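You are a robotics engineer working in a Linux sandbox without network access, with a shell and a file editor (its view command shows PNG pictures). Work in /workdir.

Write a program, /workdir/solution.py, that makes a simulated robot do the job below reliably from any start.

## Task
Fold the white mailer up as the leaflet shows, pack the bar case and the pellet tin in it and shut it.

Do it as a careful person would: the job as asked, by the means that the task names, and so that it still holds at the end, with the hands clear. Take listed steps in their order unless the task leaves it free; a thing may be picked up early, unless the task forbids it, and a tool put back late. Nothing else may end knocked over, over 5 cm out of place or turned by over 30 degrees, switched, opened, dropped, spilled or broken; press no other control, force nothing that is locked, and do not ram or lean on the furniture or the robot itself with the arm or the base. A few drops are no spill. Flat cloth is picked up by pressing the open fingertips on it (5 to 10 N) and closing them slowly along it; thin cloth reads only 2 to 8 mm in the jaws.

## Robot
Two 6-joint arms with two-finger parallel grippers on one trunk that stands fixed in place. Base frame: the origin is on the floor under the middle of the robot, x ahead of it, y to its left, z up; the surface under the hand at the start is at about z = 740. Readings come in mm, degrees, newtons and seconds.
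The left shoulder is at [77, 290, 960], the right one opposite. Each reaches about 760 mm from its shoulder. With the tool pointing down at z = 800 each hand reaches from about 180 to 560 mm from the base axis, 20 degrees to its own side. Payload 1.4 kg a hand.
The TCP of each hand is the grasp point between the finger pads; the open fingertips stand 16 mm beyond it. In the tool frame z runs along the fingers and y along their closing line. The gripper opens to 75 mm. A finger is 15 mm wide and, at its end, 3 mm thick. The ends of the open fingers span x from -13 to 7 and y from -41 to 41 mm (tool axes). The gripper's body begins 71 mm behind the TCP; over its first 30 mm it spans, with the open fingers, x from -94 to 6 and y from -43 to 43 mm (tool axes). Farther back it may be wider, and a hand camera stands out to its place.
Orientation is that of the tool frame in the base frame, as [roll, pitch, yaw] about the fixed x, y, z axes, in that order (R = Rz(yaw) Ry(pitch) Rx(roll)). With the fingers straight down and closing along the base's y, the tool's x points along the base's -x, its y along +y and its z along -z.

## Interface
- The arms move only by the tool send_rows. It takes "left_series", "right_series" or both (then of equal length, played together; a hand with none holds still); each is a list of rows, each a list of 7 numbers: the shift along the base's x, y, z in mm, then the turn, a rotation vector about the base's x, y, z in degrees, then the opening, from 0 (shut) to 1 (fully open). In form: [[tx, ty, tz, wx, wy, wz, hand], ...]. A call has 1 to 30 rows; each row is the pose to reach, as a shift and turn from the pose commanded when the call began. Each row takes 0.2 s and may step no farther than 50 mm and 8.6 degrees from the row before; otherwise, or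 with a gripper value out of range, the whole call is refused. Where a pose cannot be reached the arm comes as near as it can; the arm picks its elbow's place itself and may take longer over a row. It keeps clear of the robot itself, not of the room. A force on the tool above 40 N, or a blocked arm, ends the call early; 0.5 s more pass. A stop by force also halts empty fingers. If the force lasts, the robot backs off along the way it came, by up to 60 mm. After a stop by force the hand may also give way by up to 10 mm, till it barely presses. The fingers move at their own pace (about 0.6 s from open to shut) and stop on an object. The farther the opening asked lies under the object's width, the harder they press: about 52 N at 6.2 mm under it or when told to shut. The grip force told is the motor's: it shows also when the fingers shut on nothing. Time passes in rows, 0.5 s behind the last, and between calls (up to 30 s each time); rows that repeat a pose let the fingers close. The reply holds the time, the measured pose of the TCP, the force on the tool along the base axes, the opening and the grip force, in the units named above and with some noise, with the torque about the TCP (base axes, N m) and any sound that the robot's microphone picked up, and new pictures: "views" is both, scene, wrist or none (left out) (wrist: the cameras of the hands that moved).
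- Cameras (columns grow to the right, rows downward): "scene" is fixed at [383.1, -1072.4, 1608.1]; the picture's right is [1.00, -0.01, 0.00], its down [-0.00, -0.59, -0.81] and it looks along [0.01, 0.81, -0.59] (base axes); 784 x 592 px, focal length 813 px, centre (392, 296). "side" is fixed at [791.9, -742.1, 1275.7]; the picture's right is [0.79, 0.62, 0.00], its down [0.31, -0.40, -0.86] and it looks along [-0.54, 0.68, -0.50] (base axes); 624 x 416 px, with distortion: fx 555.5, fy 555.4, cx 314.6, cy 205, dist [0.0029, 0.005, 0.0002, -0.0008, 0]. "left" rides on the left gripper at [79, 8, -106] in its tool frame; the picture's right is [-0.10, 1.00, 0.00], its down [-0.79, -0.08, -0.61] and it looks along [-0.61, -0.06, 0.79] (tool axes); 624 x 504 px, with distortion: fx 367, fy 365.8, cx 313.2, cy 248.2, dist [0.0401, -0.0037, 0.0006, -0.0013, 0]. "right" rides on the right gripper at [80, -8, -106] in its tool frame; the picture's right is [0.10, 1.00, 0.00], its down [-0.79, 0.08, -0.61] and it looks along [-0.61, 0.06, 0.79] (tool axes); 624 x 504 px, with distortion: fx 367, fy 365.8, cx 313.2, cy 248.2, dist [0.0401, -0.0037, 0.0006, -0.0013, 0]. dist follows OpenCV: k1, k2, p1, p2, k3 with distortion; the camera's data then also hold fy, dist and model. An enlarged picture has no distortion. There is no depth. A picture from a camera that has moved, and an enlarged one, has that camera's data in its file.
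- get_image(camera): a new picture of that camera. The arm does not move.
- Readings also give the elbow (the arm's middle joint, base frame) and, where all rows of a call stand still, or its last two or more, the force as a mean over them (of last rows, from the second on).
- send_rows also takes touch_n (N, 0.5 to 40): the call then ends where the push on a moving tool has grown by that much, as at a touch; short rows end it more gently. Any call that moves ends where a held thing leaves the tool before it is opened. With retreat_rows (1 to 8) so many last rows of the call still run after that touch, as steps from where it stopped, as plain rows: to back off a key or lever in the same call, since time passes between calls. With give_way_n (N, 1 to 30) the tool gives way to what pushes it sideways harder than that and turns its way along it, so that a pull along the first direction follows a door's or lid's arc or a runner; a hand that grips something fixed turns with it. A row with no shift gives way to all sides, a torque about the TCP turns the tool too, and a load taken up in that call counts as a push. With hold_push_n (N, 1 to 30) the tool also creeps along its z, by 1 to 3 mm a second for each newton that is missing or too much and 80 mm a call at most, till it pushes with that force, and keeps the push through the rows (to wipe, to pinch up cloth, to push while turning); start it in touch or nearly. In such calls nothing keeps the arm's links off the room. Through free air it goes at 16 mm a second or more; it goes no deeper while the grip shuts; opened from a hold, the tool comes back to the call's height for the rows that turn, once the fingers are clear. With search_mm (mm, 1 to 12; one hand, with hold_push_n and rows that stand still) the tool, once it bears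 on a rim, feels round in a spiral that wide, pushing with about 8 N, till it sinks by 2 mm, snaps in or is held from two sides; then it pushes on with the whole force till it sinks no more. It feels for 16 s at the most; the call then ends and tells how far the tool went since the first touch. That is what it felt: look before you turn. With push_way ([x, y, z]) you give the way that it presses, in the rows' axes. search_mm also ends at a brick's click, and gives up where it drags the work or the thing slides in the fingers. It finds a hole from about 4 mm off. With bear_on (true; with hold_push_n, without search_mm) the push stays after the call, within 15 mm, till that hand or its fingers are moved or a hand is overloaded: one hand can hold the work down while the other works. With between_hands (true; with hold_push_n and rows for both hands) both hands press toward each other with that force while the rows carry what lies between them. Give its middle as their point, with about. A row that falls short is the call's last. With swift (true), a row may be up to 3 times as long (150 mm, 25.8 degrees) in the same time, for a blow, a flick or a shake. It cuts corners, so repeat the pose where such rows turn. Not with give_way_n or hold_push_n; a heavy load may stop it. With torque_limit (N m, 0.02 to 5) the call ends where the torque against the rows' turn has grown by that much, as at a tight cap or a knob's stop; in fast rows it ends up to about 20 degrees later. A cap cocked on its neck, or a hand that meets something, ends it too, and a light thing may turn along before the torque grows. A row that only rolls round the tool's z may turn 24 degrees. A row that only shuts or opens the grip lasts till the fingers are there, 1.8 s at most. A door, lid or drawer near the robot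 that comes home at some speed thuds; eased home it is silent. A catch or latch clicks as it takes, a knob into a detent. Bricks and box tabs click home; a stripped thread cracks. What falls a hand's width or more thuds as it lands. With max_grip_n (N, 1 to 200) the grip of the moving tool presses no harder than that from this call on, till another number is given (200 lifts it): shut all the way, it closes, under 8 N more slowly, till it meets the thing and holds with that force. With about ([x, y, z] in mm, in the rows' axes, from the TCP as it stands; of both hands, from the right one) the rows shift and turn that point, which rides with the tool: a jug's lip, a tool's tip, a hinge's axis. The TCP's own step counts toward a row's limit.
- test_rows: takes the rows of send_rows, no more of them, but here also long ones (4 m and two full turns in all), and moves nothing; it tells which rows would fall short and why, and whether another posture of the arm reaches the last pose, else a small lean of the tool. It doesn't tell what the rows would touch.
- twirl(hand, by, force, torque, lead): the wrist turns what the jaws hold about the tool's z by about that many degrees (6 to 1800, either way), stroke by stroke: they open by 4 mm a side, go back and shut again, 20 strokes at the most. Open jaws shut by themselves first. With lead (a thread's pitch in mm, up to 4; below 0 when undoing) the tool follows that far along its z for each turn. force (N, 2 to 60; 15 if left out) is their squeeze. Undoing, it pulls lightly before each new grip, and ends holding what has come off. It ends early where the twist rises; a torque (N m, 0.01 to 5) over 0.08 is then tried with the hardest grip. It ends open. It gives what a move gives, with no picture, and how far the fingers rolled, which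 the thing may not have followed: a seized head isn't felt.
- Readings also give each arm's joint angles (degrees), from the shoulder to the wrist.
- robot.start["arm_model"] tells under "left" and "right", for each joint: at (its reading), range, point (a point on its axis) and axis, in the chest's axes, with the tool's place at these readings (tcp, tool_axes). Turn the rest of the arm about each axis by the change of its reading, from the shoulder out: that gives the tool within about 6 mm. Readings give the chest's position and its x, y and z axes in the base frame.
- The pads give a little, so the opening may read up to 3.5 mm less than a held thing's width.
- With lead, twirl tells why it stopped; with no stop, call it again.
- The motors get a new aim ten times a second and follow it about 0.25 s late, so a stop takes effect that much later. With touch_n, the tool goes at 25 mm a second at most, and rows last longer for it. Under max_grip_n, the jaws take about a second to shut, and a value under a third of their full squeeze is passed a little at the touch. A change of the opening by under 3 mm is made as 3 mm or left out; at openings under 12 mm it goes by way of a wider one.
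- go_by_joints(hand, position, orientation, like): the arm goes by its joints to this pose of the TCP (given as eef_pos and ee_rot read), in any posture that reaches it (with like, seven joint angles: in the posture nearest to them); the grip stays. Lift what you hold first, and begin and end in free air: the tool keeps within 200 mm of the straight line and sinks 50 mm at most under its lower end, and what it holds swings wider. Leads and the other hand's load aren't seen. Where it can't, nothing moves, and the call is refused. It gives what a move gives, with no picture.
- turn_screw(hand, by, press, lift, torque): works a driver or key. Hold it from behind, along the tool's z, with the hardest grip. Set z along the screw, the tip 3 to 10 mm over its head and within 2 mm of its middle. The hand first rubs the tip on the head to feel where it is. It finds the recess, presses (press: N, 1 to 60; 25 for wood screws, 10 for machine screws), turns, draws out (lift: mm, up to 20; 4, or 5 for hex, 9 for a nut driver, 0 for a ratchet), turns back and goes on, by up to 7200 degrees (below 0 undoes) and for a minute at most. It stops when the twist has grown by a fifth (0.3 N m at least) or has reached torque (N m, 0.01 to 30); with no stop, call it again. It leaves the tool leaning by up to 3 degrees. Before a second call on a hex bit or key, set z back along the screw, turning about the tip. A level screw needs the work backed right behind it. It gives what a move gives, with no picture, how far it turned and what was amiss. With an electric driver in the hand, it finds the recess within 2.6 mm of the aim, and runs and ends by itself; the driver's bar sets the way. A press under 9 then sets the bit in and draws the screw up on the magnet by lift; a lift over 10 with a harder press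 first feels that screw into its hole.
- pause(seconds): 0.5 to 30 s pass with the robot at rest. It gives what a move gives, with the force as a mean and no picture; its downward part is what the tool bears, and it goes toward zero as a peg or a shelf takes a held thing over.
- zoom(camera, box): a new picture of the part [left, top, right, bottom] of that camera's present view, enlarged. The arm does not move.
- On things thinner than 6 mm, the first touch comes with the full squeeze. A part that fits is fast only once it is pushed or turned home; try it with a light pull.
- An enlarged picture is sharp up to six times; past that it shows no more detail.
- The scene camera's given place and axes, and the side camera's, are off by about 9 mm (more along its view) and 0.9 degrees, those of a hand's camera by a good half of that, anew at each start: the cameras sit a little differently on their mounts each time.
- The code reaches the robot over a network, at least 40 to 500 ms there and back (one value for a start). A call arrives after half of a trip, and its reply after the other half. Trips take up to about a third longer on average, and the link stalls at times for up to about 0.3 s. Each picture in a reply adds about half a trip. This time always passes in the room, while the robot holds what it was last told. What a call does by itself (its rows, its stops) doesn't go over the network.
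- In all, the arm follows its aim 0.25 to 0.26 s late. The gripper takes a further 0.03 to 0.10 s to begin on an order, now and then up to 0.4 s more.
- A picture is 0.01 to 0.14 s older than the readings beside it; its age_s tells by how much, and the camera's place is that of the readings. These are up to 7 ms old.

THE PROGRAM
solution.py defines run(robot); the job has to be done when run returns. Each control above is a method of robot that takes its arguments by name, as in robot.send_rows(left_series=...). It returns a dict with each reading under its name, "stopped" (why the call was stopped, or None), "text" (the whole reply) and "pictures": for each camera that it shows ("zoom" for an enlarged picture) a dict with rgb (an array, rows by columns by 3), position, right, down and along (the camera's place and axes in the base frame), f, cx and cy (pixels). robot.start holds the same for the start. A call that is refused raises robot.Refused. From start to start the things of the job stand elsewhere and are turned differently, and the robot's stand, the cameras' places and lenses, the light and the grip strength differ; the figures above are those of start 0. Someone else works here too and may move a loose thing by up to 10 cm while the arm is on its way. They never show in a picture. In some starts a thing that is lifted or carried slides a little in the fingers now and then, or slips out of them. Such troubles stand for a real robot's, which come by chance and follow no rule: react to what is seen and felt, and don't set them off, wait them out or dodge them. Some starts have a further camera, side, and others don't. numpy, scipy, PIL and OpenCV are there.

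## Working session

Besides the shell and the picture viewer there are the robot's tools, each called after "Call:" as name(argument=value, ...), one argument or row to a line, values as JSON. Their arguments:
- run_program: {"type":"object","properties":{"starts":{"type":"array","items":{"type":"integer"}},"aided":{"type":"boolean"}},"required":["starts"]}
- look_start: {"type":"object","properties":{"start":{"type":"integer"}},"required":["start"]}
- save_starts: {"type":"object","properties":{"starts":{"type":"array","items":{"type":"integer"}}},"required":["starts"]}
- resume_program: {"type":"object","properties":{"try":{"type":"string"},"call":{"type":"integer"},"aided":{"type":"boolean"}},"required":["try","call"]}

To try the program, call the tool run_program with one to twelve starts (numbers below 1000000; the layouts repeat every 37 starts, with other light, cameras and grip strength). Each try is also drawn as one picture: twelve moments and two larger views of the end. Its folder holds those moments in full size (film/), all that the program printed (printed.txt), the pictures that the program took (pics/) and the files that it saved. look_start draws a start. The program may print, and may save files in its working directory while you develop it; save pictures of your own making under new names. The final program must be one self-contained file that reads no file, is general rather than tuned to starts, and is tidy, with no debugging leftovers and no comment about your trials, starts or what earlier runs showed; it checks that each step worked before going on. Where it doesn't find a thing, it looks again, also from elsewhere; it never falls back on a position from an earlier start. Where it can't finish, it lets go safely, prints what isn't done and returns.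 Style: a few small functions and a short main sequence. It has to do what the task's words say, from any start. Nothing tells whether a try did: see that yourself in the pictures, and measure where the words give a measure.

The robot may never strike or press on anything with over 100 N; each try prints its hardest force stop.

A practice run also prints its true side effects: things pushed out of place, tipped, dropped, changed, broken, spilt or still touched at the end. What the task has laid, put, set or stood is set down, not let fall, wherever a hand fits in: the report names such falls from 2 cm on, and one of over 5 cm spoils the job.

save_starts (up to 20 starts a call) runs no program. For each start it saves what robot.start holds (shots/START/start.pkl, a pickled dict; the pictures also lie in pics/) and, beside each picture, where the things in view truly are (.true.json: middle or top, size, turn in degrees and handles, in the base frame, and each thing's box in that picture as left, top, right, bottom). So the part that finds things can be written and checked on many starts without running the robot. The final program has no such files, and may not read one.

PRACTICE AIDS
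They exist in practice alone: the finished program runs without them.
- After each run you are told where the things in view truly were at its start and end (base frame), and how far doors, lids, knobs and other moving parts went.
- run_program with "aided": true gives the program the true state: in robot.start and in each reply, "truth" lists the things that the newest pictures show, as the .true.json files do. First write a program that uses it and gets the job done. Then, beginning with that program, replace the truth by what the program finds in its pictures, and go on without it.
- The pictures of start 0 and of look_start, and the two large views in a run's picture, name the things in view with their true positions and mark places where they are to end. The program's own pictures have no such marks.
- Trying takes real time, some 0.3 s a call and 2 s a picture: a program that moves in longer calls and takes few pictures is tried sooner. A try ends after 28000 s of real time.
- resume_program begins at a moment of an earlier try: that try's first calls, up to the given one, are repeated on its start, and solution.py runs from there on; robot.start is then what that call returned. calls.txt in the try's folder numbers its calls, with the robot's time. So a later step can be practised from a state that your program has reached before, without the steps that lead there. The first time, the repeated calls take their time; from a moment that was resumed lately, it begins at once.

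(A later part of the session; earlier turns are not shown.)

Call:
run_program(
  starts=[112,115,117,122,126],
)

```text
start 112: the program ran to its end; ended at 699 s after 301 calls; force stops 0; side effects: none; picture: runs/037_start112/film.png
truly, at the start (base frame, mm): white mailer middle [446.0, -101.0, 741.0], turned -36.0 degrees; bar case middle [391.0, 205.0, 748.0], turned -145.0 degrees; white mailer inside top [449.0, -98.0, 743.0], turned -36.0 degrees; pellet tin middle [405.0, -374.0, 748.0], turned -153.0 degrees; white mailer left inner wall middle [287.0, 13.0, 741.0], turned to 0.0 degrees (shut 90.0, open 0.0); white mailer left wall top middle [314.0, -7.0, 741.0], turned to -0.0 degrees (shut 90.0, open 0.0); white mailer left outer wall middle [342.0, -26.0, 741.0], turned to -0.0 degrees (shut 90.0, open 0.0); white mailer left back ear middle [398.0, 35.0, 741.0], turned to 0.0 degrees (shut 90.0, open 0.0); white mailer left front ear middle [302.0, -100.0, 741.0], turned to -0.0 degrees (shut 90.0, open 0.0); white mailer left lid wing middle [455.0, 99.0, 741.0], turned to 0.0 degrees (shut 90.0, open 0.0); white mailer back wall middle [496.0, -33.0, 741.0], turned to -0.0 degrees (shut 90.0, open 0.0); white mailer front wall middle [397.0, -170.0, 741.0], turned to 0.0 degrees (shut 90.0, open 0.0); white mailer lid middle [544.0, 35.0, 741.0], turned to -0.0 degrees (shut 90.0, open 0.0); white mailer tuck flap middle [590.0, 99.0, 741.0], turned to -0.0 degrees (shut 90.0, open 0.0); white mailer right back ear middle [591.0, -103.0, 741.0], turned to 0.0 degrees (shut 90.0, open 0.0); white mailer right outer wall middle [551.0, -176.0, 741.0], turned to -0.0 degrees (shut 90.0, open 0.0)
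truly, at the end (base frame, mm): white mailer middle [363.0, 1.0, 741.0], turned -88.0 degrees; bar case middle [394.0, 5.0, 751.0], turned 92.0 degrees; white mailer inside top [367.0, 2.0, 743.0], turned -88.0 degrees; pellet tin middle [346.0, 0.0, 751.0], turned -139.0 degrees; white mailer left wall top middle [361.0, 97.0, 803.0], turned to 80.4 degrees (shut 90.0, open 0.0); white mailer right wall top middle [366.0, -94.0, 803.0], turned to 81.0 degrees (shut 90.0, open 0.0); white mailer left lid wing middle [362.0, 84.0, 778.0], turned to 101.5 degrees (shut 90.0, open 0.0); white mailer left outer wall middle [361.0, 100.0, 772.0], turned to 89.6 degrees (shut 90.0, open 0.0); white mailer left inner wall middle [361.0, 93.0, 774.0], turned to 98.9 degrees (shut 90.0, open 0.0); white mailer left back ear middle [390.0, 97.0, 770.0], turned to 89.5 degrees (shut 90.0, open 0.0); white mailer right lid wing middle [367.0, -81.0, 778.0], turned to 101.5 degrees (shut 90.0, open 0.0); white mailer right outer wall middle [366.0, -97.0, 772.0], turned to 89.6 degrees (shut 90.0, open 0.0); white mailer right inner wall middle [366.0, -90.0, 774.0], turned to 98.2 degrees (shut 90.0, open 0.0); white mailer left front ear middle [330.0, 96.0, 771.0], turned to 89.5 degrees (shut 90.0, open 0.0); white mailer right front ear middle [336.0, -95.0, 771.0], turned to 89.5 degrees (shut 90.0, open 0.0); white mailer right back ear middle [396.0, -93.0, 770.0], turned to 89.5 degrees (shut 90.0, open 0.0)
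truly, parts that move: white mailer left inner wall turns from 90 (shut) to 0 (open) degrees: 0 at the start, 0 to 111.4 on the way, 98.9 at the end; white mailer left wall top turns from 90 (shut) to 0 (open) degrees: -0 at the start, -0 to 99.3 on the way, 80.4 at the end; white mailer left outer wall turns from 90 (shut) to 0 (open) degrees: -0 at the start, -0.1 to 90.4 on the way, 89.6 at the end; white mailer left back ear turns from 90 (shut) to 0 (open) degrees: 0 at the start, -23.8 to 167.9 on the way, 89.5 at the end; white mailer left front ear turns from 90 (shut) to 0 (open) degrees: -0 at the start, -51.3 to 172 on the way, 89.5 at the end; white mailer left lid wing turns from 90 (shut) to 0 (open) degrees: 0 at the start, 0 to 172 on the way, 101.5 at the end; white mailer back wall turns from 90 (shut) to 0 (open) degrees: -0 at the start, -0.1 to 144.9 on the way, 91.2 at the end; white mailer front wall turns from 90 (shut) to 0 (open) degrees: 0 at the start, 0 to 152.9 on the way, 89.2 at the end
Trying to clear the pellet tin away, a move was stopped in row 5 (right hand): the held thing left the tool.
The mailer is folded, packed and shut.

start 115: the program ran to its end; ended at 871 s after 367 calls; force stops 0; side effects: none; picture: runs/037_start115/film.png
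truly, at the start (base frame, mm): white mailer middle [445.0, -133.0, 741.0], turned -118.0 degrees; bar case middle [571.0, 193.0, 748.0], turned -64.0 degrees; white mailer inside top [449.0, -134.0, 743.0], turned -118.0 degrees; pellet tin middle [498.0, -456.0, 748.0], turned 138.0 degrees; white mailer right inner wall middle [352.0, -305.0, 741.0], turned to 0.0 degrees (shut 90.0, open 0.0); white mailer right wall top middle [368.0, -276.0, 741.0], turned to 0.0 degrees (shut 90.0, open 0.0); white mailer right outer wall middle [384.0, -246.0, 741.0], turned to -0.0 degrees (shut 90.0, open 0.0); white mailer right front ear middle [316.0, -198.0, 741.0], turned to -0.0 degrees (shut 90.0, open 0.0); white mailer right back ear middle [462.0, -276.0, 741.0], turned to 0.0 degrees (shut 90.0, open 0.0)
truly, at the end (base frame, mm): white mailer middle [344.0, -6.0, 741.0], turned -92.0 degrees; bar case middle [374.0, -12.0, 751.0], turned -93.0 degrees; white mailer inside top [348.0, -6.0, 743.0], turned -92.0 degrees; pellet tin middle [326.0, -10.0, 751.0], turned 150.0 degrees; white mailer right lid wing middle [390.0, -90.0, 860.0], turned to 101.4 degrees (shut 90.0, open 0.0); white mailer left lid wing middle [412.0, 100.0, 855.0], turned to 18.7 degrees (shut 90.0, open 0.0); white mailer tuck flap middle [418.0, -9.0, 925.0], turned to 49.0 degrees (shut 90.0, open 0.0); white mailer left wall top middle [348.0, 89.0, 803.0], turned to 80.9 degrees (shut 90.0, open 0.0); white mailer right wall top middle [340.0, -101.0, 803.0], turned to 81.1 degrees (shut 90.0, open 0.0); white mailer lid middle [414.0, -9.0, 852.0], turned to -20.2 degrees (shut 90.0, open 0.0); white mailer left outer wall middle [349.0, 93.0, 772.0], turned to 89.6 degrees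 (shut 90.0, open 0.0); white mailer left inner wall middle [348.0, 85.0, 774.0], turned to 98.3 degrees (shut 90.0, open 0.0); white mailer right outer wall middle [340.0, -104.0, 772.0], turned to 89.6 degrees (shut 90.0, open 0.0); white mailer right inner wall middle [340.0, -97.0, 774.0], turned to 98.2 degrees (shut 90.0, open 0.0); white mailer left front ear middle [318.0, 90.0, 771.0], turned to 89.5 degrees (shut 90.0, open 0.0); white mailer right back ear middle [370.0, -102.0, 770.0], turned to 89.5 degrees (shut 90.0, open 0.0)
truly, parts that move: white mailer right inner wall turns from 90 (shut) to 0 (open) degrees: 0 at the start, 0 to 111.2 on the way, 98.2 at the end; white mailer right wall top turns from 90 (shut) to 0 (open) degrees: 0 at the start, -0.1 to 99.1 on the way, 81.1 at the end; white mailer right outer wall turns from 90 (shut) to 0 (open) degrees: -0 at the start, -0.1 to 90.4 on the way, 89.6 at the end; white mailer right front ear turns from 90 (shut) to 0 (open) degrees: -0 at the start, -27.9 to 172 on the way, 89.5 at the end; white mailer right back ear turns from 90 (shut) to 0 (open) degrees: 0 at the start, -52.2 to 168 on the way, 89.5 at the end; white mailer left front ear turns from 90 (shut) to 0 (open) degrees: -0 at the start, -27.9 to 171.9 on the way, 89.5 at the end; white mailer front wall turns from 90 (shut) to 0 (open) degrees: 0 at the start, 0 to 146.9 on the way, 88.7 at the end; white mailer left outer wall turns from 90 (shut) to 0 (open) degrees: -0 at the start, -0.2 to 90.4 on the way, 89.6 at the end
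Trying to pack the pellet tin, a move was stopped in row 3 (right hand): the held thing left the tool.
Giving up: it was not possible to fold the left lid wing. Not done: fold the left lid wing; shut the lid.

start 117: the program ran to its end; ended at 784 s after 353 calls; force stops 1, the hardest at 44 N; side effects: none; picture: runs/037_start117/film.png
truly, at the start (base frame, mm): white mailer middle [381.0, -90.0, 741.0], turned -152.0 degrees; bar case middle [241.0, 170.0, 748.0], turned 152.0 degrees; white mailer inside top [383.0, -93.0, 743.0], turned -152.0 degrees; pellet tin middle [352.0, -415.0, 748.0], turned 158.0 degrees; white mailer right lid wing middle [364.0, -289.0, 741.0], turned to 0.0 degrees (shut 90.0, open 0.0); white mailer right back ear middle [316.0, -219.0, 741.0], turned to 0.0 degrees (shut 90.0, open 0.0); white mailer front wall middle [342.0, -15.0, 741.0], turned to 0.0 degrees (shut 90.0, open 0.0); white mailer right front ear middle [237.0, -72.0, 741.0], turned to -0.0 degrees (shut 90.0, open 0.0); white mailer right wall top middle [238.0, -166.0, 741.0], turned to 0.0 degrees (shut 90.0, open 0.0); white mailer right inner wall middle [208.0, -182.0, 741.0], turned to 0.0 degrees (shut 90.0, open 0.0); white mailer right outer wall middle [267.0, -150.0, 741.0], turned to -0.0 degrees (shut 90.0, open 0.0); white mailer lid middle [460.0, -237.0, 741.0], turned to -0.0 degrees (shut 90.0, open 0.0); white mailer back wall middle [421.0, -164.0, 741.0], turned to -0.0 degrees (shut 90.0, open 0.0); white mailer left front ear middle [447.0, 40.0, 741.0], turned to -0.0 degrees (shut 90.0, open 0.0); white mailer tuck flap middle [497.0, -307.0, 741.0], turned to -0.0 degrees (shut 90.0, open 0.0); white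 mailer left outer wall middle [495.0, -29.0, 741.0], turned to -0.0 degrees (shut 90.0, open 0.0)
truly, at the end (base frame, mm): white mailer middle [347.0, 18.0, 741.0], turned -79.0 degrees; bar case middle [377.0, 21.0, 751.0], turned 101.0 degrees; white mailer inside top [351.0, 18.0, 743.0], turned -79.0 degrees; pellet tin middle [331.0, 12.0, 751.0], turned -166.0 degrees; white mailer right wall top middle [365.0, -76.0, 803.0], turned to 80.8 degrees (shut 90.0, open 0.0); white mailer left wall top middle [329.0, 111.0, 803.0], turned to 80.2 degrees (shut 90.0, open 0.0); white mailer right lid wing middle [363.0, -63.0, 778.0], turned to 101.5 degrees (shut 90.0, open 0.0); white mailer right outer wall middle [365.0, -79.0, 772.0], turned to 89.6 degrees (shut 90.0, open 0.0); white mailer right inner wall middle [364.0, -72.0, 774.0], turned to 98.4 degrees (shut 90.0, open 0.0); white mailer left lid wing middle [332.0, 99.0, 778.0], turned to 101.6 degrees (shut 90.0, open 0.0); white mailer left outer wall middle [328.0, 114.0, 772.0], turned to 89.6 degrees (shut 90.0, open 0.0); white mailer left back ear middle [358.0, 117.0, 770.0], turned to 89.5 degrees (shut 90.0, open 0.0); white mailer left inner wall middle [330.0, 107.0, 774.0], turned to 99.0 degrees (shut 90.0, open 0.0); white mailer right front ear middle [334.0, -82.0, 771.0], turned to 89.5 degrees (shut 90.0, open 0.0); white mailer right back ear middle [394.0, -70.0, 770.0], turned to 89.5 degrees (shut 90.0, open 0.0); white mailer left front ear middle [299.0, 105.0, 771.0], turned to 89.5 degrees (shut 90.0, open 0.0)
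truly, parts that move: white mailer right lid wing turns from 90 (shut) to 0 (open) degrees: 0 at the start, -1.1 to 172 on the way, 101.5 at the end; white mailer right back ear turns from 90 (shut) to 0 (open) degrees: 0 at the start, -29.1 to 171.8 on the way, 89.5 at the end; white mailer front wall turns from 90 (shut) to 0 (open) degrees: 0 at the start, 0 to 147.1 on the way, 89.3 at the end; white mailer right front ear turns from 90 (shut) to 0 (open) degrees: -0 at the start, -28.2 to 169.1 on the way, 89.5 at the end; white mailer right wall top turns from 90 (shut) to 0 (open) degrees: 0 at the start, -0.1 to 98.6 on the way, 80.8 at the end; white mailer right inner wall turns from 90 (shut) to 0 (open) degrees: 0 at the start, 0 to 107.4 on the way, 98.4 at the end; white mailer right outer wall turns from 90 (shut) to 0 (open) degrees: -0 at the start, -0.1 to 90.4 on the way, 89.6 at the end; white mailer lid turns from 90 (shut) to 0 (open) degrees: -0 at the start, -48.3 to 91.5 on the way, 91.5 at the end
Trying to fold the left side wall, a move was stopped in row 5 (left hand): the force on the tool passed its limit at 44 N (the readings are from after the stop).
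Trying to pack the bar case, a move was stopped in row 7 (left hand): the held thing left the tool.
The mailer is folded, packed and shut.

start 122: the program ran to its end; ended at 732 s after 283 calls; force stops 0; side effects: none; picture: runs/037_start122/film.png
truly, at the start (base frame, mm): white mailer middle [395.0, 51.0, 741.0], turned -20.0 degrees; bar case middle [361.0, 461.0, 748.0], turned 179.0 degrees; white mailer inside top [397.0, 55.0, 743.0], turned -20.0 degrees; pellet tin middle [345.0, -192.0, 748.0], turned -72.0 degrees; white mailer left lid wing middle [350.0, 246.0, 741.0], turned to 0.0 degrees (shut 90.0, open 0.0); white mailer left back ear middle [313.0, 170.0, 741.0], turned to 0.0 degrees (shut 90.0, open 0.0); white mailer left front ear middle [255.0, 14.0, 741.0], turned to -0.0 degrees (shut 90.0, open 0.0); white mailer lid middle [453.0, 208.0, 741.0], turned to -0.0 degrees (shut 90.0, open 0.0); white mailer left outer wall middle [274.0, 95.0, 741.0], turned to -0.0 degrees (shut 90.0, open 0.0); white mailer left wall top middle [242.0, 107.0, 741.0], turned to 0.0 degrees (shut 90.0, open 0.0); white mailer front wall middle [366.0, -28.0, 741.0], turned to 0.0 degrees (shut 90.0, open 0.0); white mailer back wall middle [425.0, 130.0, 741.0], turned to -0.0 degrees (shut 90.0, open 0.0); white mailer left inner wall middle [211.0, 118.0, 741.0], turned to 0.0 degrees (shut 90.0, open 0.0); white mailer tuck flap middle [480.0, 283.0, 741.0], turned to -0.0 degrees (shut 90.0, open 0.0); white mailer right front ear middle [478.0, -68.0, 741.0], turned to -0.0 degrees (shut 90.0, open 0.0); white mailer right lid wing middle [556.0, 171.0, 741.0], turned to 0.0 degrees (shut 90.0, open 0.0)
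truly, at the end (base frame, mm): white mailer middle [355.0, 7.0, 741.0], turned -82.0 degrees; bar case middle [385.0, 14.0, 751.0], turned 98.0 degrees; white mailer inside top [359.0, 8.0, 743.0], turned -82.0 degrees; pellet tin middle [338.0, 4.0, 751.0], turned -88.0 degrees; white mailer right wall top middle [368.0, -87.0, 803.0], turned to 81.0 degrees (shut 90.0, open 0.0); white mailer left wall top middle [342.0, 101.0, 803.0], turned to 81.6 degrees (shut 90.0, open 0.0); white mailer right lid wing middle [367.0, -74.0, 778.0], turned to 101.7 degrees (shut 90.0, open 0.0); white mailer left lid wing middle [344.0, 89.0, 778.0], turned to 101.8 degrees (shut 90.0, open 0.0); white mailer right outer wall middle [368.0, -91.0, 772.0], turned to 89.6 degrees (shut 90.0, open 0.0); white mailer right inner wall middle [367.0, -83.0, 774.0], turned to 98.2 degrees (shut 90.0, open 0.0); white mailer left outer wall middle [341.0, 105.0, 772.0], turned to 89.6 degrees (shut 90.0, open 0.0); white mailer left inner wall middle [342.0, 98.0, 774.0], turned to 97.7 degrees (shut 90.0, open 0.0); white mailer left back ear middle [371.0, 105.0, 770.0], turned to 89.5 degrees (shut 90.0, open 0.0); white mailer right front ear middle [338.0, -91.0, 771.0], turned to 89.5 degrees (shut 90.0, open 0.0); white mailer right back ear middle [397.0, -83.0, 770.0], turned to 89.5 degrees (shut 90.0, open 0.0); white mailer left front ear middle [311.0, 97.0, 771.0], turned to 89.5 degrees (shut 90.0, open 0.0)
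truly, parts that move: white mailer left lid wing turns from 90 (shut) to 0 (open) degrees: 0 at the start, 0 to 172 on the way, 101.8 at the end; white mailer left back ear turns from 90 (shut) to 0 (open) degrees: 0 at the start, -34.9 to 172 on the way, 89.5 at the end; white mailer left front ear turns from 90 (shut) to 0 (open) degrees: -0 at the start, -27.7 to 172 on the way, 89.5 at the end; white mailer lid turns from 90 (shut) to 0 (open) degrees: -0 at the start, -54.3 to 91.5 on the way, 91.5 at the end; white mailer left outer wall turns from 90 (shut) to 0 (open) degrees: -0 at the start, -0.1 to 90.4 on the way, 89.6 at the end; white mailer left wall top turns from 90 (shut) to 0 (open) degrees: 0 at the start, 0 to 99.2 on the way, 81.6 at the end; white mailer front wall turns from 90 (shut) to 0 (open) degrees: 0 at the start, 0 to 146.3 on the way, 89.3 at the end; white mailer back wall turns from 90 (shut) to 0 (open) degrees: -0 at the start, -0.2 to 148.5 on the way, 91.1 at the end
The mailer is folded, packed and shut.

start 126: the program ran to its end; ended at 676 s after 283 calls; force stops 0; side effects: none; picture: runs/037_start126/film.png
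truly, at the start (base frame, mm): white mailer middle [428.0, 60.0, 741.0], turned -149.0 degrees; bar case middle [562.0, 292.0, 748.0], turned -57.0 degrees; white mailer inside top [430.0, 57.0, 743.0], turned -149.0 degrees; pellet tin middle [343.0, -308.0, 748.0], turned 123.0 degrees; white mailer right inner wall middle [259.0, -40.0, 741.0], turned to 0.0 degrees (shut 90.0, open 0.0); white mailer right wall top middle [288.0, -23.0, 741.0], turned to 0.0 degrees (shut 90.0, open 0.0); white mailer right outer wall middle [317.0, -6.0, 741.0], turned to -0.0 degrees (shut 90.0, open 0.0); white mailer right back ear middle [369.0, -72.0, 741.0], turned to 0.0 degrees (shut 90.0, open 0.0); white mailer right front ear middle [283.0, 71.0, 741.0], turned to -0.0 degrees (shut 90.0, open 0.0); white mailer right lid wing middle [420.0, -140.0, 741.0], turned to 0.0 degrees (shut 90.0, open 0.0); white mailer back wall middle [471.0, -13.0, 741.0], turned to -0.0 degrees (shut 90.0, open 0.0); white mailer front wall middle [385.0, 132.0, 741.0], turned to 0.0 degrees (shut 90.0, open 0.0); white mailer lid middle [514.0, -84.0, 741.0], turned to -0.0 degrees (shut 90.0, open 0.0); white mailer tuck flap middle [554.0, -152.0, 741.0], turned to -0.0 degrees (shut 90.0, open 0.0); white mailer left back ear middle [572.0, 50.0, 741.0], turned to 0.0 degrees (shut 90.0, open 0.0); white mailer left outer wall middle [539.0, 126.0, 741.0], turned to -0.0 degrees (shut 90.0, open 0.0)
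truly, at the end (base frame, mm): white mailer middle [353.0, 9.0, 741.0], turned -86.0 degrees; bar case middle [383.0, 8.0, 751.0], turned -86.0 degrees; white mailer inside top [357.0, 10.0, 743.0], turned -86.0 degrees; pellet tin middle [336.0, 4.0, 751.0], turned 130.0 degrees; white mailer right wall top middle [360.0, -86.0, 803.0], turned to 80.5 degrees (shut 90.0, open 0.0); white mailer left wall top middle [346.0, 104.0, 803.0], turned to 83.8 degrees (shut 90.0, open 0.0); white mailer right lid wing middle [360.0, -73.0, 778.0], turned to 101.5 degrees (shut 90.0, open 0.0); white mailer right outer wall middle [360.0, -89.0, 772.0], turned to 89.6 degrees (shut 90.0, open 0.0); white mailer right inner wall middle [359.0, -82.0, 774.0], turned to 98.7 degrees (shut 90.0, open 0.0); white mailer left lid wing middle [348.0, 92.0, 778.0], turned to 101.7 degrees (shut 90.0, open 0.0); white mailer left outer wall middle [346.0, 108.0, 772.0], turned to 89.6 degrees (shut 90.0, open 0.0); white mailer right front ear middle [329.0, -88.0, 771.0], turned to 89.5 degrees (shut 90.0, open 0.0); white mailer left inner wall middle [346.0, 101.0, 773.0], turned to 95.5 degrees (shut 90.0, open 0.0); white mailer right back ear middle [389.0, -83.0, 770.0], turned to 89.5 degrees (shut 90.0, open 0.0); white mailer left back ear middle [376.0, 106.0, 770.0], turned to 89.5 degrees (shut 90.0, open 0.0); white mailer left front ear middle [316.0, 102.0, 771.0], turned to 89.5 degrees (shut 90.0, open 0.0)
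truly, parts that move: white mailer right inner wall turns from 90 (shut) to 0 (open) degrees: 0 at the start, 0 to 111.6 on the way, 98.7 at the end; white mailer right wall top turns from 90 (shut) to 0 (open) degrees: 0 at the start, 0 to 96.6 on the way, 80.5 at the end; white mailer right outer wall turns from 90 (shut) to 0 (open) degrees: -0 at the start, -0.1 to 90.4 on the way, 89.6 at the end; white mailer right back ear turns from 90 (shut) to 0 (open) degrees: 0 at the start, -29.9 to 168.8 on the way, 89.5 at the end; white mailer right front ear turns from 90 (shut) to 0 (open) degrees: -0 at the start, -31.9 to 172 on the way, 89.5 at the end; white mailer right lid wing turns from 90 (shut) to 0 (open) degrees: 0 at the start, 0 to 172 on the way, 101.5 at the end; white mailer back wall turns from 90 (shut) to 0 (open) degrees: -0 at the start, -0.1 to 147.4 on the way, 91.1 at the end; white mailer front wall turns from 90 (shut) to 0 (open) degrees: 0 at the start, 0 to 147.9 on the way, 89.3 at the end
The mailer is folded, packed and shut.
```

```bash
cd /workdir; cmp solution.py final_v1.py && echo same; cat runs/037_start115/printed.txt; tail -n 75 runs/037_start115/calls.txt | awk '{printf "%s:%s:%s ", $1,$2,substr($4,1,4)}'; echo; ls runs/037_start115/pics | grep png | tail -14 | tr '\n' ' '; ls runs/037_start115/film
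```

```text
same
Trying to pack the pellet tin, a move was stopped in row 3 (right hand): the held thing left the tool.
Giving up: it was not possible to fold the left lid wing. Not done: fold the left lid wing; shut the lid.
293:664.1:send 294:669.8:send 295:669.9:get_ 296:670.1:get_ 297:675.1:send 298:677.1:send 299:681.5:send 300:683.4:send 301:685.0:send 302:686.6:send 303:689.9:send 304:690.0:get_ 305:690.2:get_ 306:692.7:send 307:695.9:send 308:697.7:send 309:700.1:send 310:704.0:send 311:707.0:send 312:711.9:send 313:715.3:send 314:717.1:send 315:723.7:paus 316:725.9:send 317:727.9:send 318:733.6:send 319:733.8:get_ 320:733.9:get_ 321:737.8:send 322:740.9:send 323:742.7:send 324:745.3:send 325:748.1:send 326:751.2:send 327:756.0:send 328:759.5:send 329:761.3:send 330:767.9:paus 331:770.1:send 332:772.1:send 333:777.8:send 334:777.9:get_ 335:778.1:get_ 336:782.2:send 337:785.2:send 338:787.1:send 339:789.7:send 340:792.5:send 341:795.5:send 342:800.4:send 343:803.8:send 344:805.7:send 345:812.3:paus 346:814.5:send 347:816.5:send 348:822.2:send 349:822.3:get_ 350:822.5:get_ 351:826.8:send 352:829.8:send 353:831.7:send 354:834.3:send 355:837.1:send 356:840.1:send 357:845.0:send 358:848.4:send 359:850.3:send 360:856.9:paus 361:859.1:send 362:861.1:send 363:866.9:send 364:867.0:get_ 365:867.1:get_ 366:870.2:send 367:871.3:send 
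319_left.png 320_right.png 337_left.png 338_right.png 346_left.png 347_right.png 362_left.png 363_right.png 378_left.png 379_right.png 394_left.png 395_right.png 410_left.png 411_right.png 00_0s.png
01_18s.png
02_49s.png
03_78s.png
04_118s.png
05_169s.png
06_294s.png
07_368s.png
08_510s.png
09_634s.png
10_827s.png
11_871s.png
```

```bash
cd /workdir; ls; ls runs | tail -12; cat runs/037_start115/printed.txt; sed -n '295,370p' runs/037_start115/calls.txt | cut -c1-200
```

```text
__pycache__
dev
dev_bak1
dev_bak2
dev_bak3
dev_bak4
dev_bak5
dev_bak6
dev_bak7
final_v1.py
pics
runs
shots
solution.py
start0
036_start28
036_start29
036_start31
036_start34
036_start35
036_start36
036_start6
037_start112
037_start115
037_start117
037_start122
037_start126
Trying to pack the pellet tin, a move was stopped in row 3 (right hand): the held thing left the tool.
Giving up: it was not possible to fold the left lid wing. Not done: fold the left lid wing; shut the lid.
295 669.9 s get_image
296 670.1 s get_image
297 675.1 s send_rows
298 677.1 s send_rows
299 681.5 s send_rows
300 683.4 s send_rows
301 685.0 s send_rows
302 686.6 s send_rows
303 689.9 s send_rows
304 690.0 s get_image
305 690.2 s get_image
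306 692.7 s send_rows
307 695.9 s send_rows
308 697.7 s send_rows
309 700.1 s send_rows
310 704.0 s send_rows
311 707.0 s send_rows
312 711.9 s send_rows
313 715.3 s send_rows
314 717.1 s send_rows
315 723.7 s pause
316 725.9 s send_rows
317 727.9 s send_rows
318 733.6 s send_rows
319 733.8 s get_image
320 733.9 s get_image
321 737.8 s send_rows
322 740.9 s send_rows
323 742.7 s send_rows
324 745.3 s send_rows
325 748.1 s send_rows
326 751.2 s send_rows
327 756.0 s send_rows
328 759.5 s send_rows
329 761.3 s send_rows
330 767.9 s pause
331 770.1 s send_rows
332 772.1 s send_rows
333 777.8 s send_rows
334 777.9 s get_image
335 778.1 s get_image
336 782.2 s send_rows
337 785.2 s send_rows
338 787.1 s send_rows
339 789.7 s send_rows
340 792.5 s send_rows
341 795.5 s send_rows
342 800.4 s send_rows
343 803.8 s send_rows
344 805.7 s send_rows
345 812.3 s pause
346 814.5 s send_rows
347 816.5 s send_rows
348 822.2 s send_rows
349 822.3 s get_image
350 822.5 s get_image
351 826.8 s send_rows
352 829.8 s send_rows
353 831.7 s send_rows
354 834.3 s send_rows
355 837.1 s send_rows
356 840.1 s send_rows
357 845.0 s send_rows
358 848.4 s send_rows
359 850.3 s send_rows
360 856.9 s pause
361 859.1 s send_rows
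362 861.1 s send_rows
363 866.9 s send_rows
364 867.0 s get_image
365 867.1 s get_image
366 870.2 s send_rows
367 871.3 s send_rows
```

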